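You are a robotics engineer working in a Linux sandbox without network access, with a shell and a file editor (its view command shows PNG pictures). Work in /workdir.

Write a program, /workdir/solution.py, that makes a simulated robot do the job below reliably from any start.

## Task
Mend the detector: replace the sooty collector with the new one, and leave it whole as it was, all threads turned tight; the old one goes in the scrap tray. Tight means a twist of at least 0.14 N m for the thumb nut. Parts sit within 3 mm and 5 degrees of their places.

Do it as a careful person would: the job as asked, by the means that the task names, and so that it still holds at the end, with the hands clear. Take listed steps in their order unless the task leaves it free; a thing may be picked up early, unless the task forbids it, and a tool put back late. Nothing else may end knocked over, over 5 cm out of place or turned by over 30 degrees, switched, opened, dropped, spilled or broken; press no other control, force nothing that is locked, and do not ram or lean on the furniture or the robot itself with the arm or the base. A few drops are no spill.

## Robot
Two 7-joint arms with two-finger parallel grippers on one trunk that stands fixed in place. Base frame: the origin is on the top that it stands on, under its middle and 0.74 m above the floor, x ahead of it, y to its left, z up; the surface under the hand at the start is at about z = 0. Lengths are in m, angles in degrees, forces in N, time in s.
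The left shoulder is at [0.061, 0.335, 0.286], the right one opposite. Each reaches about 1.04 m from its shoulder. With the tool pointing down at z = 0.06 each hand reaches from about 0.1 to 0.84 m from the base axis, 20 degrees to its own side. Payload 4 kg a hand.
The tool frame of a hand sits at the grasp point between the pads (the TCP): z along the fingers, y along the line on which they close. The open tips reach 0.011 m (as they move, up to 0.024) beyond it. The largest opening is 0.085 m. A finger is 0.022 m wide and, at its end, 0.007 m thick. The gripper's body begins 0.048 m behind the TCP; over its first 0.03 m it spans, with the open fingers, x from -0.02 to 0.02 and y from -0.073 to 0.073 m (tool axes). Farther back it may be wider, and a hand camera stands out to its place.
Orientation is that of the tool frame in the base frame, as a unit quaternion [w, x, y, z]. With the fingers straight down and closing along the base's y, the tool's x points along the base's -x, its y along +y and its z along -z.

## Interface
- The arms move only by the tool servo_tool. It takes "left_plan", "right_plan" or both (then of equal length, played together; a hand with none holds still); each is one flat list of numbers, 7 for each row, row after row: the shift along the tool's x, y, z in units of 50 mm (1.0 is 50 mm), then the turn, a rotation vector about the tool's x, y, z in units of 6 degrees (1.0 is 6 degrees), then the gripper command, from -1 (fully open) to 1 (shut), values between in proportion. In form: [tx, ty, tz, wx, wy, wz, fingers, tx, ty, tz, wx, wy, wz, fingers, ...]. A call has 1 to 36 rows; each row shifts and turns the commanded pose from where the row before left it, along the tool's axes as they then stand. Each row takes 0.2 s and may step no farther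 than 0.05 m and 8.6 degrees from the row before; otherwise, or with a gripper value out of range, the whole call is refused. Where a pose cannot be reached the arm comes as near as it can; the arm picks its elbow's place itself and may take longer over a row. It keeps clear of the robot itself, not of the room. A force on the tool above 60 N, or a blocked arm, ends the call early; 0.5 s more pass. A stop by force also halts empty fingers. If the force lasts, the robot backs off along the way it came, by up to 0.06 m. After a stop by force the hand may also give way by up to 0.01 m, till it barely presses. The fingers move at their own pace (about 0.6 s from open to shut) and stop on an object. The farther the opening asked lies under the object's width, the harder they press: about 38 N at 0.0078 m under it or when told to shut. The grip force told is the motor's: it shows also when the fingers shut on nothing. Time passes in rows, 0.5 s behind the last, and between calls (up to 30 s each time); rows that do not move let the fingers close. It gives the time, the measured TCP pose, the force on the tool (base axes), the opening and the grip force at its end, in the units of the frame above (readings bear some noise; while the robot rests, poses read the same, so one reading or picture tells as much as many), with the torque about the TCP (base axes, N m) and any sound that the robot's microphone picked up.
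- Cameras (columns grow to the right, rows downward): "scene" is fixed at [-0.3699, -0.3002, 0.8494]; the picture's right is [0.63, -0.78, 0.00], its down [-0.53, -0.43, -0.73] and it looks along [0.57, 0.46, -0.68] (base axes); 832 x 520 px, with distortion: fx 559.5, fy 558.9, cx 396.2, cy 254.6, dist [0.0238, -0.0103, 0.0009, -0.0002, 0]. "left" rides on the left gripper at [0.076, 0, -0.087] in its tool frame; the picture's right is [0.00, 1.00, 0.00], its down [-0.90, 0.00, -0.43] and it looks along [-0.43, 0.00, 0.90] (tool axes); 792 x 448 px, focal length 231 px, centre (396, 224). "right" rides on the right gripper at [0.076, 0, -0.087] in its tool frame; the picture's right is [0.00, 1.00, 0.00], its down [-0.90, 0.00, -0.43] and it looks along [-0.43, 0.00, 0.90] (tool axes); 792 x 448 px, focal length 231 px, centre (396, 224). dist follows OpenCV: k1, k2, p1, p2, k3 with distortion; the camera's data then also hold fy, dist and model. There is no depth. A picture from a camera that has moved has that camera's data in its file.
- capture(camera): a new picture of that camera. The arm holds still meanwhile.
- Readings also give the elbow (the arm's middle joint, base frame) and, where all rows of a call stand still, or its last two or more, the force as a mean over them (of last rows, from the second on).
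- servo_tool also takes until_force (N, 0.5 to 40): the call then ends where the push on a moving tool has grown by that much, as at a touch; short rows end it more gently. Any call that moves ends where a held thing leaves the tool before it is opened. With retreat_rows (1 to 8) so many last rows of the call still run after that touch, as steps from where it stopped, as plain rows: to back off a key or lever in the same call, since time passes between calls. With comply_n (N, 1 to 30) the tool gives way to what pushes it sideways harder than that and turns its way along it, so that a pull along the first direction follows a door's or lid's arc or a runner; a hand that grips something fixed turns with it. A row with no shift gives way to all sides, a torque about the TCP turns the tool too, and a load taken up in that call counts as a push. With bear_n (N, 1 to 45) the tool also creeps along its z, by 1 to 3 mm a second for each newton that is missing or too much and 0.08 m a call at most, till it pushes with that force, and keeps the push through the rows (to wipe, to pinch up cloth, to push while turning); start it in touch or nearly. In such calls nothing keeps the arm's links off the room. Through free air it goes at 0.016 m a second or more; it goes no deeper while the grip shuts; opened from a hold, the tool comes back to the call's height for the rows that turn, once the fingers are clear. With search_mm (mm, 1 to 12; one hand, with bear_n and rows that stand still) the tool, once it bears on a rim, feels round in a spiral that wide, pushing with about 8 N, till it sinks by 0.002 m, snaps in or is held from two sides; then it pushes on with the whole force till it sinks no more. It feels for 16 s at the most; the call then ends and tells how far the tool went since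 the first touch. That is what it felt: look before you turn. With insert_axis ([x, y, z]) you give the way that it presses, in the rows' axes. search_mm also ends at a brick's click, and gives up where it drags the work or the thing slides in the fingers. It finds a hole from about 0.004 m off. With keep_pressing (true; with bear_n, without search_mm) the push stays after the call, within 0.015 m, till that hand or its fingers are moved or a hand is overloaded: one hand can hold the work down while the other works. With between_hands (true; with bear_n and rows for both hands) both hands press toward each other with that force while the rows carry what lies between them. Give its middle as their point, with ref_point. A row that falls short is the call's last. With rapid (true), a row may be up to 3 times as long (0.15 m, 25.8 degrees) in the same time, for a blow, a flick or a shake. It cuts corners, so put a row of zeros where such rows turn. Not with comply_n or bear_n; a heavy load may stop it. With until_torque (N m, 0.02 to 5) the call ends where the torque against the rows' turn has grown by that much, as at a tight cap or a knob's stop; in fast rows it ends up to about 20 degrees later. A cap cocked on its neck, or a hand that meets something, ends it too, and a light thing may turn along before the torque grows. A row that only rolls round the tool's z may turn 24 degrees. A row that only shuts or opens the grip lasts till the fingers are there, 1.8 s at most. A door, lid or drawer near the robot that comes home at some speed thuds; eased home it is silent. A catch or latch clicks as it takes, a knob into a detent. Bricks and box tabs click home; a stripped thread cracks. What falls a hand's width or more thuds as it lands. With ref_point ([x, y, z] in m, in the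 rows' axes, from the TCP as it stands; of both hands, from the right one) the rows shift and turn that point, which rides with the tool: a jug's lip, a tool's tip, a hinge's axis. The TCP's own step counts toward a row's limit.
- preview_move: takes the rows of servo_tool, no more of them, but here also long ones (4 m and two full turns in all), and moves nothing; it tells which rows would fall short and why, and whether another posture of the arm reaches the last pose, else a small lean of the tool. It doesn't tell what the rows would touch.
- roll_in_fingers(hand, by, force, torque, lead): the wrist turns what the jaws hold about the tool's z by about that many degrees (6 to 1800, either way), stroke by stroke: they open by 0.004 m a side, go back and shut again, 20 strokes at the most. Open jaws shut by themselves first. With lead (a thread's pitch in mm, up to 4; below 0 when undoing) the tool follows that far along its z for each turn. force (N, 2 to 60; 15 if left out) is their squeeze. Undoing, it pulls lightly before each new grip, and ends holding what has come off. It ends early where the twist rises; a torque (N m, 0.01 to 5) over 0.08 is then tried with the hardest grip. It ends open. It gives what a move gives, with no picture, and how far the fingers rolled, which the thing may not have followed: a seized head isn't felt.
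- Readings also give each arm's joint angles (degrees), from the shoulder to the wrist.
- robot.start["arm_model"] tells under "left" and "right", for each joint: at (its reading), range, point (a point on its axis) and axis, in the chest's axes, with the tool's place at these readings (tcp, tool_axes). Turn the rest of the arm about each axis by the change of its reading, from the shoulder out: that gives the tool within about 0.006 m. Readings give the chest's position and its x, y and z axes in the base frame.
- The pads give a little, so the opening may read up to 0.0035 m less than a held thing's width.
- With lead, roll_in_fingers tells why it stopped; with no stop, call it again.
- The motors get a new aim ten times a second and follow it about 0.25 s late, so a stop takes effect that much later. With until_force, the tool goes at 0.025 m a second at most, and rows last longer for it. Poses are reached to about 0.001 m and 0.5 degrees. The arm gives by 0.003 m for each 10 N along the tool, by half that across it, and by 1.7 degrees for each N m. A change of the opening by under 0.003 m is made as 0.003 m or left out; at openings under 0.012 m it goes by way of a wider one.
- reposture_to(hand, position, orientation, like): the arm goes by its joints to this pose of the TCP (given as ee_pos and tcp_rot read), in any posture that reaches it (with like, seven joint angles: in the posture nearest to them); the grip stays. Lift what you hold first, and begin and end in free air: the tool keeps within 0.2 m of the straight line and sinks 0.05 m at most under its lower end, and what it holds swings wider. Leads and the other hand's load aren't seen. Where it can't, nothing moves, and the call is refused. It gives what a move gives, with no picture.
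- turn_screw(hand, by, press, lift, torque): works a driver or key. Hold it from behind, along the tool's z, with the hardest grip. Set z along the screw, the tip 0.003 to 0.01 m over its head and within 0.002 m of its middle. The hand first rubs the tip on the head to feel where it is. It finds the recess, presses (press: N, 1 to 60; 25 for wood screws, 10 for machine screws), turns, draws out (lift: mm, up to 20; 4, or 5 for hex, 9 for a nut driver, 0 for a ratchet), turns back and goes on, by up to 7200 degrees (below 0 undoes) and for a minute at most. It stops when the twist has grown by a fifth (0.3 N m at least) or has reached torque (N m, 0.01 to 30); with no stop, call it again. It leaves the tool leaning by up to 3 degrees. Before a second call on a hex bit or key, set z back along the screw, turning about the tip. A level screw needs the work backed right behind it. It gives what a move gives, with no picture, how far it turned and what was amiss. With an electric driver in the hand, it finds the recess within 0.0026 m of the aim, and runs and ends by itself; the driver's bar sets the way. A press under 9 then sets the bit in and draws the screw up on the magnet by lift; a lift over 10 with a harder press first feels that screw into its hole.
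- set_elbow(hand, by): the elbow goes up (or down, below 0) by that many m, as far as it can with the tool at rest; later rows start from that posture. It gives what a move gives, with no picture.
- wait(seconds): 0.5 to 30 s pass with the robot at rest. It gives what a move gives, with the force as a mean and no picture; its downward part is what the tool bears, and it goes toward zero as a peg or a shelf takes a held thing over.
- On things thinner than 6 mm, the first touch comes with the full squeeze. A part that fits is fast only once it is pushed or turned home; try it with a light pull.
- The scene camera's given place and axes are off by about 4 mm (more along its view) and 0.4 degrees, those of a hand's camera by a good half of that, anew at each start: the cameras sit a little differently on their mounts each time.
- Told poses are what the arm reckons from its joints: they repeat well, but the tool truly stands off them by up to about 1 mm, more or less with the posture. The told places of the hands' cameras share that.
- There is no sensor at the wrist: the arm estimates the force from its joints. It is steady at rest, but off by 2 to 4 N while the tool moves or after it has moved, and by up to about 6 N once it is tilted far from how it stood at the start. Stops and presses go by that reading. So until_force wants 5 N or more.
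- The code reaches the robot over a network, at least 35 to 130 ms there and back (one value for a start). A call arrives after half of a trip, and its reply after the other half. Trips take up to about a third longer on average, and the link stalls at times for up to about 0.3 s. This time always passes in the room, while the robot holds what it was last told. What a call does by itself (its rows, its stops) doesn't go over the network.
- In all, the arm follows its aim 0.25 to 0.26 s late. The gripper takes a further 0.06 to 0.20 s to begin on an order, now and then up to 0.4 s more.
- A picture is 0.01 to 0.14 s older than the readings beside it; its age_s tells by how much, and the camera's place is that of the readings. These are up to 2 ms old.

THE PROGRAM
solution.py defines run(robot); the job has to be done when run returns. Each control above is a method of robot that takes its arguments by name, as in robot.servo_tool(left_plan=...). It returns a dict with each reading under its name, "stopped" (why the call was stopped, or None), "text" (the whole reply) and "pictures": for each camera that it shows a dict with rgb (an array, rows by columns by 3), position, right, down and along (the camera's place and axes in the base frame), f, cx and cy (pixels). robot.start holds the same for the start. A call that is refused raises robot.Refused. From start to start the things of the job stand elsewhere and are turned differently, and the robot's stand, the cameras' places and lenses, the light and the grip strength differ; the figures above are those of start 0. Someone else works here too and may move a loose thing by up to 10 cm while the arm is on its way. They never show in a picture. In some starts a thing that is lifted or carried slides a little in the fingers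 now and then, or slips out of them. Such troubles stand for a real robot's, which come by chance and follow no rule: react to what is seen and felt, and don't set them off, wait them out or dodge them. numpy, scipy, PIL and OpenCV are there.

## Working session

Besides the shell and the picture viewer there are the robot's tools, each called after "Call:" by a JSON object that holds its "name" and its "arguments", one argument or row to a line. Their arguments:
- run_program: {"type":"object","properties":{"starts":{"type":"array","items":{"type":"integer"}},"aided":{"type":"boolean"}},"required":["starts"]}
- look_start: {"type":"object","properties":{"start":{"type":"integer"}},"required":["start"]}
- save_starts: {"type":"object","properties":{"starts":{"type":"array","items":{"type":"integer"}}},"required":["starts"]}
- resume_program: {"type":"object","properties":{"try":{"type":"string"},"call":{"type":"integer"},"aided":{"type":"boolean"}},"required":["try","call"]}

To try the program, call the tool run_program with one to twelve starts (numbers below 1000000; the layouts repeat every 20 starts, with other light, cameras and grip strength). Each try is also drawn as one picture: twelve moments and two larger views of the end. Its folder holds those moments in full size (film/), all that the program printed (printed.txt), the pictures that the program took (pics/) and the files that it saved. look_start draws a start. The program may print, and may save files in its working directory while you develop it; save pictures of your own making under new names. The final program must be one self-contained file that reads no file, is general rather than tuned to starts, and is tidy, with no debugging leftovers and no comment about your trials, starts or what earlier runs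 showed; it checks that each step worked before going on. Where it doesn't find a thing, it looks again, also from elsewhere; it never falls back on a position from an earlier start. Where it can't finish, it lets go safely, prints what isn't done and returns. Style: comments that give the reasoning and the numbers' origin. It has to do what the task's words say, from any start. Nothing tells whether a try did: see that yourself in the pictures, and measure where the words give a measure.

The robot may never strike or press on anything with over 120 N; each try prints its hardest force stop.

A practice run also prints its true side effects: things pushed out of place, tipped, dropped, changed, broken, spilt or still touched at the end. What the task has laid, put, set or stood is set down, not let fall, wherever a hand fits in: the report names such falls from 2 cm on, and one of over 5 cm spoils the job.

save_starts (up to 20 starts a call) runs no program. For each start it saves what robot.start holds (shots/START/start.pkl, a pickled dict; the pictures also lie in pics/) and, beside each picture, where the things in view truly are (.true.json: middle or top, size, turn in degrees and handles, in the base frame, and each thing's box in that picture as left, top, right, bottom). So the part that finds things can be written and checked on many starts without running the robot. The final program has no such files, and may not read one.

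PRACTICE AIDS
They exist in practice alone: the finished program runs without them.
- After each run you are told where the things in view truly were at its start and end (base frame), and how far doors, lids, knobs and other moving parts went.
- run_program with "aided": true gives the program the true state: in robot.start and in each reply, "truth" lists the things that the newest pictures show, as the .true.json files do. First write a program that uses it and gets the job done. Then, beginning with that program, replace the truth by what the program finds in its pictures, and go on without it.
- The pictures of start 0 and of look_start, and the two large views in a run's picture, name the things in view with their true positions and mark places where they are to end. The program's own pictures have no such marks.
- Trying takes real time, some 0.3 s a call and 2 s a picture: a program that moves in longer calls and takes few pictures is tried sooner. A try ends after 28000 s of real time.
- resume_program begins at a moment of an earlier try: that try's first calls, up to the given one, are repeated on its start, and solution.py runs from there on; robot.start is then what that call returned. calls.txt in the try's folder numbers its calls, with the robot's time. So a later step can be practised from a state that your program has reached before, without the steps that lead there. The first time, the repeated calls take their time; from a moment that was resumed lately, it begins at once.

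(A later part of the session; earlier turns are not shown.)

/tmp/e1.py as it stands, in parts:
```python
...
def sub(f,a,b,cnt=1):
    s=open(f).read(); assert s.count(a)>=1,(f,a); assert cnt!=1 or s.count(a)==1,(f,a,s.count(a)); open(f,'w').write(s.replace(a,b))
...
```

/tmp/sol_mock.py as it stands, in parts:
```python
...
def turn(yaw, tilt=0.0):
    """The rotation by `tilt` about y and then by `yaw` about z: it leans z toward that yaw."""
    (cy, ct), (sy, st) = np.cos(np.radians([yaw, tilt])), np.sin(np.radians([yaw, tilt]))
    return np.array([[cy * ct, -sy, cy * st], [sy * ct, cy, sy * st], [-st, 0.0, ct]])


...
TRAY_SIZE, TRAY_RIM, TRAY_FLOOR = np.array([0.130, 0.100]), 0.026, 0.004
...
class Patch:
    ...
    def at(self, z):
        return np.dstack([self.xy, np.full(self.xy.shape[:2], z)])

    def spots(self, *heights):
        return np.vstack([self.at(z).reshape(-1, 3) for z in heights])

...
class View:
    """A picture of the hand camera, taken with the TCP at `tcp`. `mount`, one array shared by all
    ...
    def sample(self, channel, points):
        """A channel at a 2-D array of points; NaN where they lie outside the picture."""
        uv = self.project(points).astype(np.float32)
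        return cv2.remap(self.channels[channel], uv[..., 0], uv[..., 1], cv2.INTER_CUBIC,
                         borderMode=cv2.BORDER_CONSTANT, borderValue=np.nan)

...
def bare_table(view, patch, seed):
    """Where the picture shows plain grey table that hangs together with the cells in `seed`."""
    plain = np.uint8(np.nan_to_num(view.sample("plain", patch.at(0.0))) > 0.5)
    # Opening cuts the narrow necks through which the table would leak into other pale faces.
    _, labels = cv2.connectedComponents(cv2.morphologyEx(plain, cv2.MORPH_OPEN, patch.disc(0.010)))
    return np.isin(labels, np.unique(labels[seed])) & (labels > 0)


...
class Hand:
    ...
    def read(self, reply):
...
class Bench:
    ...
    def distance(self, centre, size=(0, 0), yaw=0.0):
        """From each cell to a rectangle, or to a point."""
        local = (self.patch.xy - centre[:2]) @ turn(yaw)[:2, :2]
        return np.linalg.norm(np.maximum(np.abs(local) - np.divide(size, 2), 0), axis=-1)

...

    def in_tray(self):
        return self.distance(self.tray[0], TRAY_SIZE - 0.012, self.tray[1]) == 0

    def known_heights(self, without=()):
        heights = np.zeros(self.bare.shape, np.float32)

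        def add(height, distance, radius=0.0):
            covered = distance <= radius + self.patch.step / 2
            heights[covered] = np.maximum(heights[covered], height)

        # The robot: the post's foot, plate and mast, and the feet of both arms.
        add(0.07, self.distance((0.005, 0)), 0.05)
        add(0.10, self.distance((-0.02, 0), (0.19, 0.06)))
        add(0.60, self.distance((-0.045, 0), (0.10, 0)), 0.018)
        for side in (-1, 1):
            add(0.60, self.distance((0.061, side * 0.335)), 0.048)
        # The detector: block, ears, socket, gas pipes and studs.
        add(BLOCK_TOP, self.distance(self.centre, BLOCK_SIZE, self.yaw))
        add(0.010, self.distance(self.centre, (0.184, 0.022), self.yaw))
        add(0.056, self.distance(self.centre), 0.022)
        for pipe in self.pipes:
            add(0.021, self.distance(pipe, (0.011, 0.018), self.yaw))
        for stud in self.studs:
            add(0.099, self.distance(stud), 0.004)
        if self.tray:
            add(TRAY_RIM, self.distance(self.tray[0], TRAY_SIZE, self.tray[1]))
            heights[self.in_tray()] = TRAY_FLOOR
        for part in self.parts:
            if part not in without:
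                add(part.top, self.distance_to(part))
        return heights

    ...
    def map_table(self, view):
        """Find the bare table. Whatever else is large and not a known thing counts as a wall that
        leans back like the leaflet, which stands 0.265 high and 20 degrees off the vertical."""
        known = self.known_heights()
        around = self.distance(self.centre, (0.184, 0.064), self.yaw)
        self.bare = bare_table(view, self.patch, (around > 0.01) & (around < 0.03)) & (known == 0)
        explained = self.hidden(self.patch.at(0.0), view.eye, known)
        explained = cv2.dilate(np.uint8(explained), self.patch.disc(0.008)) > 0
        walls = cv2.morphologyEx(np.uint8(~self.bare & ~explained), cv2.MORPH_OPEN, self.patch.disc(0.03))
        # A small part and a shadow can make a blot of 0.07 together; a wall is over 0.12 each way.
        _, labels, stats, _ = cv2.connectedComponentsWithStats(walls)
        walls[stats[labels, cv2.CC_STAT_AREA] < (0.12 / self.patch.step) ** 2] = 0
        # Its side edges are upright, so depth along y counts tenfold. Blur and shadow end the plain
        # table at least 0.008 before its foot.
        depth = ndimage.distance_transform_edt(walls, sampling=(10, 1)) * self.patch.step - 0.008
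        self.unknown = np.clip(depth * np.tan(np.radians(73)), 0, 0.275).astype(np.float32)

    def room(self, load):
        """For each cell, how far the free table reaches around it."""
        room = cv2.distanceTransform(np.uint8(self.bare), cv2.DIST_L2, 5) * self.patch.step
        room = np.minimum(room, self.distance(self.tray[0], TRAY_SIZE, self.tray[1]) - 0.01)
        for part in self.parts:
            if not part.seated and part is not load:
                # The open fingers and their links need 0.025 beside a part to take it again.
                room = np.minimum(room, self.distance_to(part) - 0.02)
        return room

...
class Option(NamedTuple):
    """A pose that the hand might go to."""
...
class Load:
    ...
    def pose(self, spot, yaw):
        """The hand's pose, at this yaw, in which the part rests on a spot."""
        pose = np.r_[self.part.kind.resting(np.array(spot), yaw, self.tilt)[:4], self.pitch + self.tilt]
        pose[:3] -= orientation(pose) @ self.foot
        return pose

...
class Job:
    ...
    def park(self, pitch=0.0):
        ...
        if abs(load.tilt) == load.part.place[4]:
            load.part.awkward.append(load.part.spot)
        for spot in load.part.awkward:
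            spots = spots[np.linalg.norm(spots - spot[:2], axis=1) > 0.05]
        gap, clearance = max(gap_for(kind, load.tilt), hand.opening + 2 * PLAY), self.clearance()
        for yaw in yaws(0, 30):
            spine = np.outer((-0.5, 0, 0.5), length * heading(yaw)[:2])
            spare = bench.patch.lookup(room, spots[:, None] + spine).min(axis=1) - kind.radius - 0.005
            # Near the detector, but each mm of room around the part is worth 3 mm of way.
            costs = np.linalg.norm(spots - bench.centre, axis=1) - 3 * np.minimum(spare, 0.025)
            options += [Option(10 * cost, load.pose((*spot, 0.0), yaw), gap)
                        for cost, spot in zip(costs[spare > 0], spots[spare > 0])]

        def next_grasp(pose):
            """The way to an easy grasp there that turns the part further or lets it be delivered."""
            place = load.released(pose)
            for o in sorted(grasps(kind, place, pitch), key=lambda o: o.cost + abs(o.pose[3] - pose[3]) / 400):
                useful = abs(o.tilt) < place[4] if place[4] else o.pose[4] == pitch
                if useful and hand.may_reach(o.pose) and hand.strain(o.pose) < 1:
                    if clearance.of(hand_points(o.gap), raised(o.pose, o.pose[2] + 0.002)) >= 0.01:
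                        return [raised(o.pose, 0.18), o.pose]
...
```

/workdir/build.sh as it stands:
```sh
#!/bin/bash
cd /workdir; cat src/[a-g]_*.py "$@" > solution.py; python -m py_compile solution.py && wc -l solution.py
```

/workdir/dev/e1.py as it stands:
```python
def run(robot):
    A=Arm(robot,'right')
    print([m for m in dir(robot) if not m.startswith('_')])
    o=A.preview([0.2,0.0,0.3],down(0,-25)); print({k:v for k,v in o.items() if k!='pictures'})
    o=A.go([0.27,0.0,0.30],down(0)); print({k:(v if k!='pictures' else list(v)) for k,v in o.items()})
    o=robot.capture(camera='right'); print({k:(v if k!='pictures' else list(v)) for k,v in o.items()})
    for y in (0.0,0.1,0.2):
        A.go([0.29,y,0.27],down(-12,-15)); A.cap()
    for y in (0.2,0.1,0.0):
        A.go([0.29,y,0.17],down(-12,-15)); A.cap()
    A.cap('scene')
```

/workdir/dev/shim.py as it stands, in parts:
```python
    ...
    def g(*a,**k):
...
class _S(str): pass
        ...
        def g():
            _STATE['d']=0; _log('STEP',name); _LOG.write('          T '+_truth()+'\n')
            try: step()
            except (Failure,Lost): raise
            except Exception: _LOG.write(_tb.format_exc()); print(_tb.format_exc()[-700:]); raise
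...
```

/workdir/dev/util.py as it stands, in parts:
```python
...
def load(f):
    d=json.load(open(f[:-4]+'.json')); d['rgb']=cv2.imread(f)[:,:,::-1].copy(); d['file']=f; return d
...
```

View /tmp/a.png

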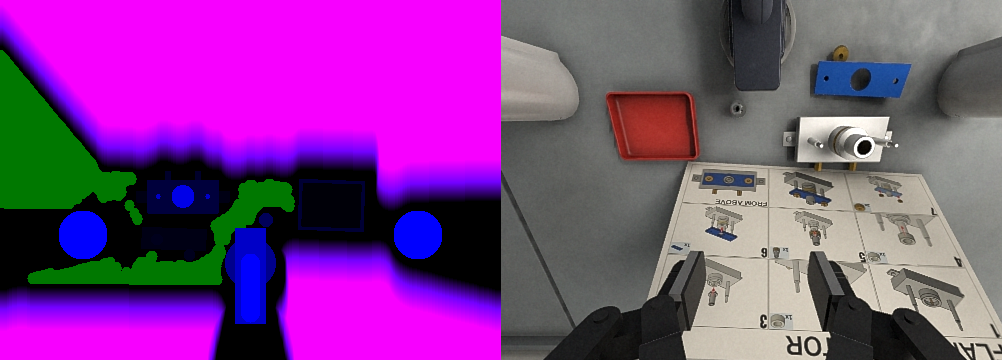

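```bash
cd /workdir; cat src/c_vision.py
```

```text
# ------------------------------------------------------------------------------------------------
# Seeing. There is no depth, but the parts' shapes and the heights of what they rest on are known,
# so their edges are drawn into the picture for each place in question and compared with it.
# ------------------------------------------------------------------------------------------------

DARK = 0.4                      # the black gripper is less bright than this, with the table as 1
GRAIN = 0.015                   # the slope a pixel, on that scale, up to which an edge may be grain
EDGE, BORE, FLAT = range(3)     # along a line of a part, a picture shows: an edge, a dark hole, no edge


class Patch:
    """A level grid of points around a centre; rows run along y, columns along x."""

    def __init__(self, centre, half, step):
        self.step = step
        n = int(np.ceil(half / step))
        self.origin = np.array(centre[:2], float) - n * step
        line = np.arange(2 * n + 1) * step
        self.xy = np.stack(np.meshgrid(line, line), axis=-1) + self.origin

    def at(self, z):
        return np.dstack([self.xy, np.full(self.xy.shape[:2], z)])

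    def spots(self, *heights):
        return np.vstack([self.at(z).reshape(-1, 3) for z in heights])

    def lookup(self, grid, points):
        """The values of a grid over this patch at the nearest cells to these points."""
        cell = np.clip(np.rint((points[..., :2] - self.origin) / self.step), 0, len(grid) - 1).astype(int)
        return grid[cell[..., 1], cell[..., 0]]

    def disc(self, radius):
        size = 2 * int(round(radius / self.step)) + 1
        return cv2.getStructuringElement(cv2.MORPH_ELLIPSE, (size, size))


class View:
    """A picture of the hand camera, taken with the TCP at `tcp`. `mount`, one array shared by all
    views, is how the camera truly sits against its told place: a shift and a rotation vector in the
    camera's axes, and a level shift in the base's."""

    def __init__(self, picture, tcp, mount, table_colour=None):
        rgb = picture["rgb"].astype(np.float32)
        # The grey table fills most of the upper half of a picture, so it sets white and exposure.
        self.table_colour = np.median(rgb[:220], axis=(0, 1)) if table_colour is None else table_colour
        self.rgb = rgb / self.table_colour.astype(np.float32)
        r, g, b = np.moveaxis(self.rgb, 2, 0)
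        self.channels = {"grey": (r + g + b) / 3, "brass": (r + g) / 2 - b, "red": r - g, "warm": (r + g - b) / 2}
        grey = cv2.GaussianBlur(self.channels["grey"], (0, 0), 1.2)
        slope = np.hypot(cv2.Sobel(grey, cv2.CV_32F, 1, 0), cv2.Sobel(grey, cv2.CV_32F, 0, 1)) / 8
        tint = cv2.GaussianBlur(np.hypot(self.channels["brass"], self.channels["red"]), (0, 0), 1.5)
        # Shadows and sheen change the table by under 2 % a pixel.
        self.channels["plain"] = np.float32((slope < 0.02 * np.maximum(grey, 0.7)) & (tint < 0.15))
        self.told = np.array(picture["position"], float)
        axes = np.array([picture["right"], picture["down"], picture["along"]]).T
        self.axes = Rotation.from_matrix(axes).as_matrix()
        self.focal, self.centre = picture["f"], np.array([picture["cx"], picture["cy"]])
        self.tcp, self.mount = tcp, mount

    @property
    def eye(self):
        return self.told + self.axes @ self.mount[:3] + [*self.mount[6:], 0.0]

    def project(self, points, shifts=None):
        """The pixels of points; with `shifts`, a row of pixels for each of these."""
        axes = self.axes @ Rotation.from_rotvec(self.mount[3:6]).as_matrix()
        q = (points - self.eye) @ axes
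        if shifts is None:
            return q[..., :2] / np.maximum(q[..., 2:], 1e-3) * self.focal + self.centre
        x, y, z = np.float32(q.T[:, None]) + np.float32(shifts @ axes).T[..., None]
        scale = self.focal / np.maximum(z, 1e-3)
        return np.dstack([x * scale + float(self.centre[0]), y * scale + float(self.centre[1])])

    def sample(self, channel, points):
        """A channel at a 2-D array of points; NaN where they lie outside the picture."""
        uv = self.project(points).astype(np.float32)
        return cv2.remap(self.channels[channel], uv[..., 0], uv[..., 1], cv2.INTER_CUBIC,
                         borderMode=cv2.BORDER_CONSTANT, borderValue=np.nan)

    def shows(self, points):
        """Whether these points fall in the picture and above the wedge that the gripper fills in it."""
        offsets = self.project(points) - self.centre
        wedge = 15 + 0.5 * np.maximum(np.abs(offsets[..., 0]) - 110, 0)
        return (np.abs(offsets) < self.centre).all(axis=-1) & (offsets[..., 1] < wedge)

    def pixel(self, point):
        """The width of a pixel at this point."""
        return float(np.linalg.norm(point - self.eye)) / self.focal

    @cached_property
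    def yellow(self):
        """1 on brass, in light or shade."""
        _, g, b = np.moveaxis(self.rgb, 2, 0)
        return np.clip((g - b) / (g + b + 0.2) / 0.12 - 0.6, 0, 1)

    @cached_property
    def black(self):
        """Higher by 1 on soot than on the table beside it, in light or shade."""
        return np.clip(-np.log2(self.rgb.max(axis=2) + 0.05), 0, 2.2)

    @cached_property
    def detail(self):
        """1 on rims, glints and other fine detail; 0 where there are only grain and soft shadows."""
        root = np.sqrt(self.channels["grey"])
        fine = np.abs(cv2.GaussianBlur(root, (0, 0), 0.8) - cv2.GaussianBlur(root, (0, 0), 1.6))
        fine = cv2.GaussianBlur(fine, (0, 0), 1.0)
        return np.float32(np.clip((fine - 1.5 * np.median(fine[:220])) / 0.005, 0, 1))

    @cached_property
    def edges(self):
        """Four numbers a pixel: the direction across an edge with its angle doubled, so that it is
        the same whichever side is brighter, and the plain direction toward the brighter side."""
        smooth = cv2.GaussianBlur(np.sqrt(self.rgb), (0, 0), 0.6)     # the root lifts dark parts
        dx, dy = (cv2.Sobel(smooth, cv2.CV_32F, *order) / 8 for order in ((1, 0), (0, 1)))
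        doubled = np.dstack([(dx * dx - dy * dy).mean(axis=2), (2 * dx * dy).mean(axis=2)])
        slope = np.linalg.norm(doubled, axis=2, keepdims=True) ** 0.5
        # Against the steepest slope nearby only an edge's crest counts in full, and grain hardly at all.
        scale = cv2.dilate(slope, np.ones((3, 3)))[..., None] + GRAIN
        return np.float32(np.dstack([unit(doubled) * slope, dx.mean(axis=2), dy.mean(axis=2)]) / scale)


def outline(kind, eye, grown=0.0):
    """The lines of a round part, grown by so much, for an eye given in the part's own frame: points,
    their tangents and their roles. A circle's tangents run anticlockwise as seen from the eye."""
    lines = []

    def circle(radius, h, role):
        out = heading(np.linspace(0, 360, 8 + int(radius / 0.0007), endpoint=False))
        lines.append((radius * out + h * UP, np.cross(UP, out) * np.sign(eye[2] - h), np.full(len(out), role)))

    (bore, _), (rim, _) = kind.rims
    circle(bore, kind.height, BORE)
    circle(kind.foot_bore, 0.0, BORE)
    if kind is NUT:
        circle(bore + 0.003, kind.height, FLAT)      # where it would show its collar if it stood on its head
        knurl = (kind.radius + grown) * heading(np.arange(0, 360, 10.0)) + (kind.height - 0.005) * UP
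        lines.append((knurl, np.tile(UP, (len(knurl), 1)), np.full(len(knurl), EDGE)))
    for radius, low, high in np.add(kind.sections, (grown, -grown, grown)):
        circle(radius, low, EDGE)
        circle(radius, high, EDGE)
        if np.linalg.norm(unit(eye)[:2]) > 0.35:     # its sides, unless it is seen end on
            along = np.outer(np.arange(low + 0.002, high, 0.003), UP)
            for side in np.outer((-radius, radius), unit(np.cross(UP, eye))):
                lines.append((side + along, np.tile(UP, (len(along), 1)), np.full(len(along), EDGE)))
    return [np.concatenate(column) for column in zip(*lines)]


def pierces(kind, points, eye, grown, start=-1.0):
    """Whether the lines from these points to the eye, from `start` on, pass through the grown part."""
    ways, hit = unit(eye - points) + 1e-9, False
    nearest = -(points * ways)[:, :2].sum(axis=1) / (ways * ways)[:, :2].sum(axis=1)
    for radius, *ends in np.add(kind.sections, (grown, -grown, grown)):
        enter, leave = np.sort((ends - points[:, 2:]) / ways[:, 2:]).T.clip(start)
        closest = points + nearest.clip(enter, leave)[:, None] * ways
        hit |= (enter < leave) & (np.hypot(*closest.T[:2]) < radius)
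    return hit


def match(view, kind, spots, yaw, tilt):
    """For each of these spots, which lie close together: how well a part resting there would match,
    from 0 (as by chance) to about 1 (sharp edges along its lines, a dark bore, the right colour)."""
    middle, axes = spots.mean(axis=0), turn(yaw, tilt)
    foot = kind.resting(middle, yaw, tilt)[:3]
    eye, pixel = (view.eye - foot) @ axes, view.pixel(foot)

    def seen(image, points):
        uv = view.project(points @ axes.T + foot, spots - middle)
        return cv2.remap(image, uv[..., 0], uv[..., 1], cv2.INTER_LINEAR)

    lines = outline(kind, eye)
    points, tangents, roles = (column[~pierces(kind, lines[0], eye, -0.0002, 0.001)] for column in lines)
    here, ahead = (view.project((points + step * tangents) @ axes.T + foot) for step in (0, 0.001))
    across = unit(ahead - here)[:, ::-1] * [-1, 1]
    doubled = np.c_[across[:, 0] ** 2 - across[:, 1] ** 2, 2 * across.prod(axis=1)]
    wanted = np.c_[doubled * (1.0 * (roles == EDGE) - (roles == FLAT))[:, None], across * (roles == BORE)[:, None]]
    scores = seen(view.edges, points).reshape(len(spots), -1) @ np.float32(wanted.ravel()) / np.sum(roles != FLAT)
    if kind is CHIMNEY:
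        # Its polished sides have faint edges, but it bears a yellow band.
        out = heading(np.arange(0, 360, 20.0))
        facing = kind.radius * out[out @ unit(eye) > 0.4]
        if len(facing):
            scores += 0.35 * seen(view.yellow, np.vstack([facing + 0.012 * UP, facing + 0.019 * UP])).mean(axis=1) - 0.1
    if kind.skin:
        # Its skin has to fill the silhouette evenly and end there; clutter gets about 0.15 for that.
        mask, halo = getattr(view, kind.skin), pixel * (7 if kind.skin == "detail" else 2)
        inner, outer = (outline(kind, eye, grown)[0][::2] for grown in (-min(0.75 * halo, 0.003), halo))
        values = seen(mask, inner)
        inside = np.maximum(values.mean(axis=1) - 0.5 * values.std(axis=1), 0)
        outside = seen(mask, outer[~pierces(kind, outer, eye, 0.7 * halo)]).mean(axis=1)
        scores = (scores + 0.4 * (np.clip(inside - outside, 0, 1) ** 2 - 0.15)) * np.minimum(2 * inside, 1)
    return scores


def best_places(views, kind, spots, attitudes, count=1):
    """The (score, place) that match all the views best, at least 0.015 apart."""
    tiles = np.unique(np.floor((spots - spots.min(axis=0)) / 0.05), axis=0, return_inverse=True)[1].ravel()
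    scores = np.zeros((len(spots), len(attitudes)))
    for tile in np.unique(tiles):
        for column, attitude in enumerate(attitudes):
            scores[tiles == tile, column] = np.mean(
                [match(view, kind, spots[tiles == tile], *attitude) for view in views], axis=0)
    found = []
    for _ in range(count):
        row, column = np.unravel_index(scores.argmax(), scores.shape)
        found.append((float(scores[row, column]), kind.resting(spots[row], *attitudes[column])))
        scores[np.linalg.norm(spots - spots[row], axis=1) < 0.015] = -1
    return found


def refine(views, kind, place):
    """Follow a rough match uphill to the best (score, place) nearby. A tilt at which the part would
    have to lean on something must match better by 0.06, as much as chance gains from that freedom."""

    def best_near(place, attitudes):
        spot = kind.spot(place)
        return best_places(views, kind, Patch(spot, 0.003, 0.001).spots(spot[2]), attitudes)[0]

    yaw, tilt = place[3:]
    resting = leaning = best_near(place, [(yaw + d, tilt) for d in (range(-9, 10, 3) if tilt % 180 else [0])])
    for step in (12, 12, 6):
        axes = turn(*leaning[1][3:])
        x, y, z = np.transpose([axes @ turn(way, step)[:, 2] for way in range(0, 360, 60)])
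        tilted = best_near(leaning[1], np.degrees([np.arctan2(y, x), np.arccos(z.clip(-1, 1))]).T)
        leaning = max(leaning, tilted, key=itemgetter(0))
    if tilt in kind.tilts and abs(leaning[1][4] - tilt) < 13:      # the jaws take that much in their stride
        return max(resting[0], leaning[0] - 0.06), resting[1]
    odd = min(abs(leaning[1][4] - tilt) for tilt in kind.tilts) > 4
    resting = (resting[0] - 0.06 * (tilt not in kind.tilts), resting[1])
    return max(resting, (leaning[0] - 0.06 if odd else -1, leaning[1]), key=itemgetter(0))


def find_rectangle(mask, patch, size):
    """Where a rectangle is best filled by the mask and clear of it all round: (score, point, yaw)."""
    border = 0.012
    local = Patch((0, 0), np.hypot(*size) / 2 + 2 * border, patch.step).xy
    best = (-1.0, None, None)
    for yaw in np.arange(0, 180, 4.0):
        outside = (np.abs(local @ turn(yaw)[:2, :2]) - size / 2).max(axis=-1)
        inner, outer = outside < 0, (outside > border / 2) & (outside < 1.5 * border)
        kernel = (inner / inner.sum() - outer / outer.sum()).astype(np.float32)
        score = cv2.filter2D(mask.astype(np.float32), -1, kernel, borderType=cv2.BORDER_CONSTANT)
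        cell = np.unravel_index(score.argmax(), score.shape)
        if score[cell] > best[0]:
            best = (float(score[cell]), patch.xy[cell], yaw)
    return best


def tinted(view, patch, z, channel, sign):
    """1 where the plane at height z is strongly coloured (blue plate, red tray), else 0;
    a half where the black gripper or the picture's border hides it."""
    points = patch.at(z)
    grey, tint = (np.nan_to_num(view.sample(name, points)) for name in ("grey", channel))
    return np.where(sign * tint > 0.6 * grey + 0.05, 1.0, np.where(grey < DARK, 0.5, 0.0))


def locate(views, kind, spots, count=1):
    """The likeliest (score, place, kind) of a part that rests on one of these spots in any of its ways."""
    low, high = spots.min(axis=0), spots.max(axis=0)
    if not kind.length:
        # From afar the rims are 8 pixels in radius, and 10 degrees move them by little over one.
        step = 20.0 if (high - low)[:2].max() > 0.1 else 10.0
        tilts = kind.tilts + kind.propped
        attitudes = [(yaw, tilt) for tilt in tilts for yaw in (np.arange(0, 360, step) if tilt % 180 else [0.0])]
        return [(*refine(views, kind, place), kind) for _, place in best_places(views, kind, spots, attitudes, count)]
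    patch, found = Patch((low + high) / 2, (high - low)[:2].max() / 2 + 0.09, 0.003), []
    for kind, z in [(PLATE, z) for z in np.unique(spots[:, 2])] + [(EDGEWISE, 0.0)]:
        # From any side, its footprint is what shows blue both near its foot and near its top.
        blue = [[tinted(view, patch, z + h, "brass", -1) for h in (0.003, kind.height - 0.002)] for view in views]
        score, point, yaw = find_rectangle(np.min(blue, axis=1).mean(axis=0), patch, kind.size)
        found.append((0.7 * score, np.array([*point, z, yaw, 0.0]), kind))     # on the scale of the other scores
    return [max(found, key=itemgetter(0))]


def top_edges(kind, view, place):
    """The edges by which an upright part is measured: points, outward normals and signs."""
    top = place[2] + kind.height
    if kind.rims:
        normals = heading(np.arange(0, 360, 7.5))
        points = [raised(place[:3], top) + radius * normals for radius, sign in kind.rims if sign]
        signs = np.repeat([sign for _, sign in kind.rims if sign], len(normals))
        return np.vstack(points), np.tile(normals, (len(points), 1)), signs
    points, normals = [], []
    for quarter, count in enumerate((10, 24, 10, 24)):
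        normal, along = heading(place[3] + 90.0 * quarter), heading(place[3] + 90.0 * quarter + 90)
        out, length = np.roll(kind.size, quarter) / 2
        middle = place[:3] + out * normal
        # The plate's sides are blue too: where one faces the camera, blue ends at its lower edge.
        middle[2] = place[2] if normal @ (view.eye - middle) > 0 else top
        points.append(middle + np.linspace(-0.9, 0.9, count)[:, None] * length * along)
        normals.append(np.tile(normal, (count, 1)))
    return np.vstack(points), np.vstack(normals), np.ones(68)


class Edges:
    """The picture's edges next to those of a part's top, looked for within `reach` across them."""

    def __init__(self, view, kind, place, reach):
        self.view, self.kind = view, kind
        points, normals, self.signs = top_edges(kind, view, place)
        step, margin = 0.0001, 8
        offsets = np.arange(-round(reach / step) - margin, round(reach / step) + margin + 1) * step
        profiles = view.sample(kind.channel, points[:, None] + offsets[:, None] * normals[:, None])
        slopes = np.nan_to_num(ndimage.gaussian_filter1d(profiles, 3, axis=1, order=1, mode="nearest"))
        slopes = (slopes * self.signs[:, None])[:, margin:-margin]
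        best = slopes.argmax(axis=1)
        found = points + offsets[best + margin, None] * normals
        self.pixels = view.project(found)
        self.across = unit(view.project(found + step * np.cross(UP, normals)) - self.pixels)[:, ::-1] * [1, -1]
        self.outward = np.sign(((view.project(found + step * normals) - self.pixels) * self.across).sum(axis=1))
        # An edge counts in full from 8 % of the table's brightness a pixel; grain makes about 2 %.
        contrast = slopes.max(axis=1) / step * view.pixel(points[0])
        self.weights = np.clip(contrast / 0.08, 0, 1) * ((best > 0) & (best < slopes.shape[1] - 1))

    def misses(self, place, bloom):
        """In pixels. Blur makes bright faces look wider all round, by `bloom` pixels."""
        drawn = self.view.project(top_edges(self.kind, self.view, place)[0])
        return ((drawn - self.pixels) * self.across).sum(axis=1) - bloom * self.signs * self.outward

    def residuals(self, place, bloom):
        """Damped beyond a third of a pixel, so that stray edges pull no harder than good ones."""
        misses = self.misses(place, bloom)
        return self.weights * misses / np.sqrt(1 + np.abs(misses) / 0.3)

    def agreement(self, place, bloom):
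        return float(np.mean(self.weights * (np.abs(self.misses(place, bloom)) < 0.7)))


def on_rims(view, kind, place):
    """The place within 0.002 at which a round part's rims show best. Contrast counts only up to a
    point, so that a faint whole circle beats a glint on the chamfer beside it."""
    points, normals, signs = top_edges(kind, view, place)
    shifts, across = Patch((0, 0), 0.002, 0.0002).spots(0.0), 0.6 * view.pixel(points[0]) * normals
    outer, inner = (view.sample(kind.channel, points + shifts[:, None] + side * across) for side in (1, -1))
    contrast = np.nan_to_num(outer - inner) * signs
    return np.r_[place[:3] + shifts[(contrast / (np.abs(contrast) + 0.1)).mean(axis=1).argmax()], place[3:]]


def fit(views, kind, place):
    """Refine an upright part's place on the edges of its top; also gives the share that agree.
    One view can't tell height from distance, so the height is set free only with several."""
    start = np.array([*(on_rims(views[-1], kind, place) if kind.rims else place)[:4], 0.0])
    doubt = np.array([0.02, 0.02, 0.001 if len(views) > 1 else 0.00001, 20.0, 0.3])
    x = start
    for reach in (0.001, 0.001) if kind.rims else (0.006, 0.003, 0.0012):
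        edges = [Edges(view, kind, x, reach) for view in views]
        x = least_squares(lambda v: np.concatenate([e.residuals(v, v[4]) for e in edges] + [(v - start) / doubt]),
                          x, x_scale=doubt).x
    return np.r_[x[:4], 0.0], float(np.mean([e.agreement(x, x[4]) for e in edges]))


def stray(view, kind, believed, lowest):
    """How far from its believed place an upright part shows, if it may be up to 0.012 higher or
    `lowest` lower. The camera looks at a slant, so a change of height shows as two thirds as much."""
    if kind is PLATE:
        place, agree = fit([view], kind, believed)
        return apart(place, believed) if agree > 0.5 else np.inf
    top = believed[2] + kind.height
    spots = Patch(believed, 0.004, 0.001).spots(*(top - 0.001 + np.arange(-lowest, 0.012, 0.002)))
    ray = best_places([view], kind.lid, spots, [(0.0, 0.0)])[0][1][:3] + kind.height * UP - view.eye
    # The point at the believed height that lies in the same line of sight.
    guess = np.r_[(view.eye + ray * (top - view.eye[2]) / ray[2])[:2], believed[2:]]
    return apart(fit([view], kind, guess)[0], believed)


def calibrate(views, centre, yaw):
    """Fit the camera's mount together with the places of both nuts and the chimney.

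    Turning the hand about the vertical shows the mount's sideways error; the studs' known
    distance gives the scale and with it the camera's height. Returns the three points and the
    share of edges that agree.
    """
    kinds, mount = (NUT, NUT, CHIMNEY), views[0].mount
    # The camera rides on the hand, so what doesn't turn of its told distance from the TCP is an error.
    terms = np.vstack([np.c_[view.axes, -np.eye(3, 2)] for view in views])
    mount[6:] = np.linalg.lstsq(terms, np.ravel([view.told - view.tcp for view in views]), rcond=None)[0][3:]
    points = [centre + side * STUD_OFFSET * heading(yaw)[:2] for side in (-1, 1, 0)]
    # Each picture alone first, as the raw mount may be off by more than an edge search reaches.
    edges = []
    for view in views:
        for kind, point in zip(kinds, points):
            spots = Patch(point, 0.012, 0.001).spots(kind.seat + kind.height - 0.001)
            guess = best_places([view], kind.lid, spots, [(0.0, 0.0)])[0][1]
            edges.append(Edges(view, kind, fit([view], kind, guess)[0], 0.0012))

    def places(x):
        mount[:6] = x[:6]
        return [np.array([*x[6 + 2 * i:8 + 2 * i], kind.seat, 0]) for i, kind in enumerate(kinds)] * len(views)

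    def residuals(x):
        span = np.linalg.norm(x[6:8] - x[8:10]) - 2 * STUD_OFFSET
        priors = np.r_[x[:3] / 0.004, x[3:6] / 0.005, span / 0.00005, x[12] / 0.3]
        return np.concatenate([e.residuals(place, x[12]) for e, place in zip(edges, places(x))] + [priors])

    x = least_squares(residuals, np.r_[mount[:6], np.ravel(points), 0], x_scale=np.r_[np.full(12, 0.001), 0.3]).x
    agree = np.mean([e.agreement(place, x[12]) for e, place in zip(edges, places(x))])
    return x[6:12].reshape(3, 2), float(agree)


def bare_table(view, patch, seed):
    """Where the picture shows plain grey table that hangs together with the cells in `seed`."""
    plain = np.uint8(np.nan_to_num(view.sample("plain", patch.at(0.0))) > 0.5)
    # Opening cuts the narrow necks through which the table would leak into other pale faces.
    _, labels = cv2.connectedComponents(cv2.morphologyEx(plain, cv2.MORPH_OPEN, patch.disc(0.010)))
    return np.isin(labels, np.unique(labels[seed])) & (labels > 0)


def vanished(view, kind, place):
    """Whether the picture shows plain table, and not the gripper, where an upright part's top should be."""
    points = top_edges(kind, view, place)[0][None]
    return np.mean((view.sample("plain", points) > 0.5) & (view.sample("grey", points) > DARK)) > 0.9
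```

```bash
cd /workdir; cat /tmp/mp3.py; cat /tmp/e1.py | head -20; cat dev/shim.py | head -80
```

```text
import sys; sys.path.insert(0,'/workdir/dev')
import mock, cv2, numpy as np, pickle
from util import *
S=mock.S
D=pickle.load(open('/tmp/walls.pkl','rb')); ims=[]
for n,d in sorted(D.items()):
    b=S.Bench(d['centre'],d['yaw']); b.tray=d['tray']; b.pipes=d['pipes']
    for k,p in zip((S.NUT,S.NUT,S.PLATE,S.CHIMNEY),b.studs+[b.centre]*2): b.parts.append(S.Part(k,'',np.array([*p,k.seat,b.yaw,0])))
    v=S.View(d['pic'],d['tcp'],d['mount'],d['colour']); b.map_table(v)
    t=d['t']; c=np.array(t['centre']); sz=np.array(t['size'])
    loc=(b.patch.xy-c[:2])@S.turn(t['yaw'])[:2,:2]
    true=np.where(np.abs(loc[...,0])<sz[0]/2,np.clip(1-np.abs(loc[...,1])/(sz[1]/2),0,1)*sz[2],0)
    # level distance by which the map has to be grown to cover the tent
    need=0
    near=np.abs(b.patch.xy[...,1])<0.45
    for g in range(0,60,2):
        if ((cv2.dilate(b.unknown,b.patch.disc(g/1000))+0.003>=true)|~near).all(): break
    front=(true>0.02)&(true<0.24)&(np.abs(loc[...,0])<0.12)&(b.patch.xy[...,0]<c[0]-0.02)
    print(n,t['yaw'],c[:2],'grow mm',g,'front excess mm',round(float(np.median((b.unknown-true)[front]))*1000*0.364))
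    im=np.dstack([np.clip((true-b.unknown)*2000,0,255),b.bare*120,np.clip(b.unknown*900,0,255)]).astype(np.uint8)
    q=np.array([c[:2]+S.turn(t['yaw'])[:2,:2]@(sz[:2]/2*s) for s in ((1,1),(1,-1),(-1,-1),(-1,1))])
    cv2.polylines(im,[np.int32((q-b.patch.origin)/b.patch.step)],True,(0,255,255),2)
    im=cv2.resize(cv2.flip(cv2.transpose(im),-1)[:400],(300,240)); cv2.putText(im,str(n),(5,20),0,0.7,(255,255,255),2); ims.append(im)
grid(ims,5)
import re
def sub(f,a,b,cnt=1):
    s=open(f).read(); assert s.count(a)>=1,(f,a); assert cnt!=1 or s.count(a)==1,(f,a,s.count(a)); open(f,'w').write(s.replace(a,b))
B,C,D,E,F,G=[f'/workdir/src/{n}.py' for n in ('b_parts','c_vision','d_hand','e_bench','f_grasp','g_job')]
A='/workdir/src/a_head.py'


# ---- development shim ----
import time as _time, traceback as _tb, pickle as _pk
_LOG=open('log.txt','w'); _STATE={}
def _fmt(x):
    if isinstance(x,Option): return f'O({x.cost:.1f} {_fmt(x.pose)} t{x.tilt:.0f} g{x.gap*1000:.0f}{" ROUGH" if x.rough else ""})'
    if isinstance(x,Part): return x.name
    if isinstance(x,Kind): return f'K{x.width}'
    if isinstance(x,np.ndarray):
        if x.size>8: return f'arr{x.shape}'
        return '['+' '.join(f'{v:.4f}' if i<3 and abs(v)<1 else f'{v:.1f}' for i,v in enumerate(x.ravel()))+']'
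    if isinstance(x,float): return f'{x:.3f}'
    if isinstance(x,View): return 'V'
    if isinstance(x,(list,tuple)):
        return f'list{len(x)}' if len(x)>5 else '('+' '.join(_fmt(v) for v in x)+')'
    if callable(x): return 'f'
    return str(x)[:90]
def _log(*a): _LOG.write(f"{_STATE.get('n',0)} t={_STATE.get('t',0):.0f} "+'  '*_STATE.get('d',0)+' '.join(_fmt(x) for x in a)+'\n'); _LOG.flush()
def _truth(name=None):
    out=[]
    for t in _STATE.get('truth',[]):
        if t['name'] in('leaflet',) or 'centre' not in t: continue
        if name is None or t['name'].split()[-1] in name and (not name.endswith('collector') or t['name']==name): out.append(f"{t['name'][:5]}{t['centre']}y{t.get('yaw')}t{t.get('tilt')}")
    return ' '.join(out)
def _wrap(owner,name,before=False,after=None,args=True):
    f=globals()[name] if owner is None else getattr(owner,name)
    def g(*a,**k):
        shown=(a if owner is None else a[1:]) if args else ()
        if before: _log('>',name,*shown)
        _STATE['d']=_STATE.get('d',0)+before; c=_time.process_time()
        try: o=f(*a,**k)
        except (Lost,Failure) as e:
            _STATE['d']-=before; _log('!',name,type(e).__name__,str(e)); raise
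        _STATE['d']-=before; c=_time.process_time()-c
        if not before or o is not None or after: _log('<' if before else '=',name,*(() if before else shown),'->',o,*(after(*a) if after else ()),f'cpu{c:.0f}' if c>3 and not before else '')
        return o
    if owner is None: globals()[name]=g
    else: setattr(owner,name,g)
_T=lambda name:'\n          T '+_truth(name) if _STATE.get('truth') else ''
class _S(str): pass
_fmt0=_fmt
def _fmt(x): return x if isinstance(x,_S) else _fmt0(x)
for _n in('confirm','search','carry','take','park','unscrew','tighten','fit_on','scrapped','withdraw','sweep'): _wrap(Job,_n,True)
_wrap(Job,'approach',args=False)
_wrap(Job,'leads',args=False)
_wrap(Job,'pitch_for_tray')
_wrap(Job,'find_tray',args=False,after=lambda s,*a:(s.bench.tray,))
_wrap(Job,'sight',args=False,after=lambda s,p,*a:(p,p.place,_S(_T(p.name))))
_wrap(Job,'reach_for',args=False,after=lambda s,p,*a:(p,p.place))
_wrap(Job,'grip',args=False,after=lambda s,p,*a:(s.hand.opening*1000,s.load.foot,s.load.pitch,s.load.tilt,s.load.exact))
_wrap(Job,'set_down',after=lambda s,*a:(s.hand.pose,))
_wrap(Job,'load_stray',after=lambda s,*a:(s.load.place(s.hand.pose),_S(_T(s.load.part.name))))
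_stray=stray
def stray(*a):
    o=_stray(*a); _log('stray mm',float(o*1000),a[1],a[3]); return o
for _n in('locate','fit','calibrate'): _wrap(None,_n,args=False)
_wrap(Hand,'feel',after=lambda s,*a:(s.pose[2]*1000,))
_wrap(Hand,'twist',after=lambda s,*a:(s.stopped or '',s.opening*1000,_STATE.get('moment')))
_steps=Job.steps
def _steps2(self):
    def mk(name,step):
        def g():
            _STATE['d']=0; _log('STEP',name); _LOG.write('          T '+_truth()+'\n')
            try: step()
            except (Failure,Lost): raise
            except Exception: _LOG.write(_tb.format_exc()); print(_tb.format_exc()[-700:]); raise
        return g
    return [(n,mk(n,s)) for n,s in _steps(self)]
Job.steps=_steps2
_LOOKS=[]
_look=Hand.look
def _look2(self,*a,**k):
    v=_look(self,*a,**k); _LOOKS.append(dict(told=v.told,mount=v.mount,colour=v.table_colour,truth=_STATE.get('truth'),pose=self.pose.copy(),opening=self.opening,n=_STATE['n'])); return v
Hand.look=_look2
class _Robot:
    def __init__(s,r): s._r=r; s.start=r.start; s.Refused=r.Refused
    def __getattr__(s,k):
        f=getattr(s._r,k)
        def g(**kw):
```

```bash
cd /workdir; python - <<'E'
exec(open('/tmp/e1.py').read())
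sub(E,"""        around = self.distance(self.centre, (0.184, 0.064), self.yaw)
        self.bare = bare_table(view, self.patch, (around > 0.01) & (around < 0.03)) & (known == 0)
""","""        # Both the detector and the tray stand on it, and either may be cut off from the other.
        around = np.minimum(self.distance(self.centre, (0.184, 0.064), self.yaw), self.distance_to_tray())
        self.bare = bare_table(view, self.patch, (around > 0.01) & (around < 0.03)) & (known == 0)
""")
sub(E,"""    def in_tray(self):
""","""    def distance_to_tray(self):
        return self.distance(self.tray[0], TRAY_SIZE, self.tray[1])

    def in_tray(self):
""")
sub(E,"add(TRAY_RIM, self.distance(self.tray[0], TRAY_SIZE, self.tray[1]))","add(TRAY_RIM, self.distance_to_tray())")
sub(E,"room = np.minimum(room, self.distance(self.tray[0], TRAY_SIZE, self.tray[1]) - 0.01)","room = np.minimum(room, self.distance_to_tray() - 0.01)")
E
cat > /tmp/br.py <<'E'
import sys; sys.path.insert(0,'/workdir/dev')
import mock, cv2, numpy as np, pickle
S=mock.S
D=pickle.load(open('/tmp/walls.pkl','rb'))
for n,d in sorted(D.items()):
    b=S.Bench(d['centre'],d['yaw']); b.tray=d['tray']; b.pipes=d['pipes']
    v=S.View(d['pic'],d['tcp'],d['mount'],d['colour']); b.map_table(v)
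    t=d['t']; c=np.array(t['centre']); sz=np.array(t['size'])
    loc=(b.patch.xy-c[:2])@S.turn(t['yaw'])[:2,:2]
    leaf=(np.abs(loc)<sz[:2]/2-0.01).all(axis=-1); g=np.nan_to_num(v.sample('grey',b.patch.at(0.0))); pl=np.nan_to_num(v.sample('plain',b.patch.at(0.0)))>0.5
    around=np.minimum(b.distance(b.centre,(0.184,0.064),b.yaw),b.distance_to_tray()); seed=(around>0.01)&(around<0.03)
    L=g[leaf&pl&(g>0.5)]
    print(n,'leaf',np.percentile(L,[2,10,50]).round(2) if len(L) else None,'seed',np.percentile(g[seed&b.bare&~leaf],[5,50,95]).round(2),'bare on leaflet',(b.bare&leaf).sum())
E
python /tmp/br.py
```

```text
0 leaf [0.82 1.19 1.51] seed [0.69 0.88 1.  ] bare on leaflet 0
1 leaf [0.96 1.46 1.65] seed [0.41 0.97 1.43] bare on leaflet 0
2 leaf [1.   1.37 1.54] seed [0.69 0.94 1.06] bare on leaflet 0
3 leaf [0.83 1.24 1.56] seed [0.84 0.98 1.09] bare on leaflet 0
4 leaf [0.83 1.03 1.53] seed [0.72 0.92 1.02] bare on leaflet 0
5 leaf [1.04 1.38 1.61] seed [0.73 0.95 1.08] bare on leaflet 0
6 leaf [1.06 1.34 1.56] seed [0.71 0.97 1.09] bare on leaflet 0
7 leaf [0.99 1.32 1.51] seed [0.68 0.92 1.04] bare on leaflet 0
8 leaf [0.78 1.26 1.47] seed [0.68 0.87 0.99] bare on leaflet 0
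9 leaf [0.89 1.12 1.53] seed [0.72 0.96 1.08] bare on leaflet 0
10 leaf [0.83 1.27 1.54] seed [0.8  0.95 1.07] bare on leaflet 0
11 leaf [0.83 1.19 1.62] seed [0.85 0.98 1.11] bare on leaflet 0
12 leaf [0.58 0.73 0.77] seed [0.84 0.98 1.07] bare on leaflet 0
13 leaf [0.84 0.87 1.41] seed [0.88 0.99 1.13] bare on leaflet 0
14 leaf [0.84 0.99 1.46] seed [0.68 0.9  1.03] bare on leaflet 0
15 leaf [0.87 1.43 1.57] seed [0.5  0.9  1.23] bare on leaflet 0
16 leaf [0.82 1.38 1.56] seed [0.53 0.96 1.14] bare on leaflet 0
17 leaf [0.8  0.83 1.51] seed [0.83 0.97 1.05] bare on leaflet 0
18 leaf [0.81 1.16 1.51] seed [0.66 0.91 1.03] bare on leaflet 0
19 leaf None seed [0.62 0.92 1.04] bare on leaflet 0
```

```bash
cd /workdir; python - <<'E'
exec(open('/tmp/e1.py').read())
sub(G,"""            # Near the detector, but each mm of room around the part is worth 3 mm of way.
            costs = np.linalg.norm(spots - bench.centre, axis=1) - 3 * np.minimum(spare, 0.025)
            options += [Option(10 * cost, load.pose((*spot, 0.0), yaw), gap)
                        for cost, spot in zip(costs[spare > 0], spots[spare > 0])]
""","""            # Near the detector, but each mm of room around the part is worth 3 mm of way. The last
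            # resort is a spot that takes up the 0.012 which the room leaves toward any other thing.
            costs = np.linalg.norm(spots - bench.centre, axis=1) - 3 * np.minimum(spare, 0.025) + 2 * (spare <= 0)
            options += [Option(10 * cost, load.pose((*spot, 0.0), yaw), gap)
                        for cost, spot in zip(costs[spare > -0.012], spots[spare > -0.012])]
""")
E
(python /tmp/p40.py 2>&1 | tail -5; cp /tmp/a.png /tmp/a40.png) & python dev/mock.py 6 2>&1 | tail -3 | cut -c1-400; wait
```

```text
route [ 4.02e-01 -3.97e-01  4.30e-02 -9.00e+01  0.00e+00] 4 0.353 1
parked [ 0.402 -0.34   0.    90.     0.   ]
6 OK sim 344s previews 41 bad 0 cpu 92 [('first t', 0.05, 0.14), ('second ', 0.0, 0.19), ('clamp p', 0.37, -0.36), ('chimney', 0.16, -0.04), ('insulat', 0.02, 0.09), ('sooty c', 0.12, -0.14), ('new col', -0.01, 0.14)]
```

```bash
cd /workdir; rm -rf /tmp/src_041; cp -r src /tmp/src_041; ./build.sh dev/shim.py
```

```text
1973 solution.py
```

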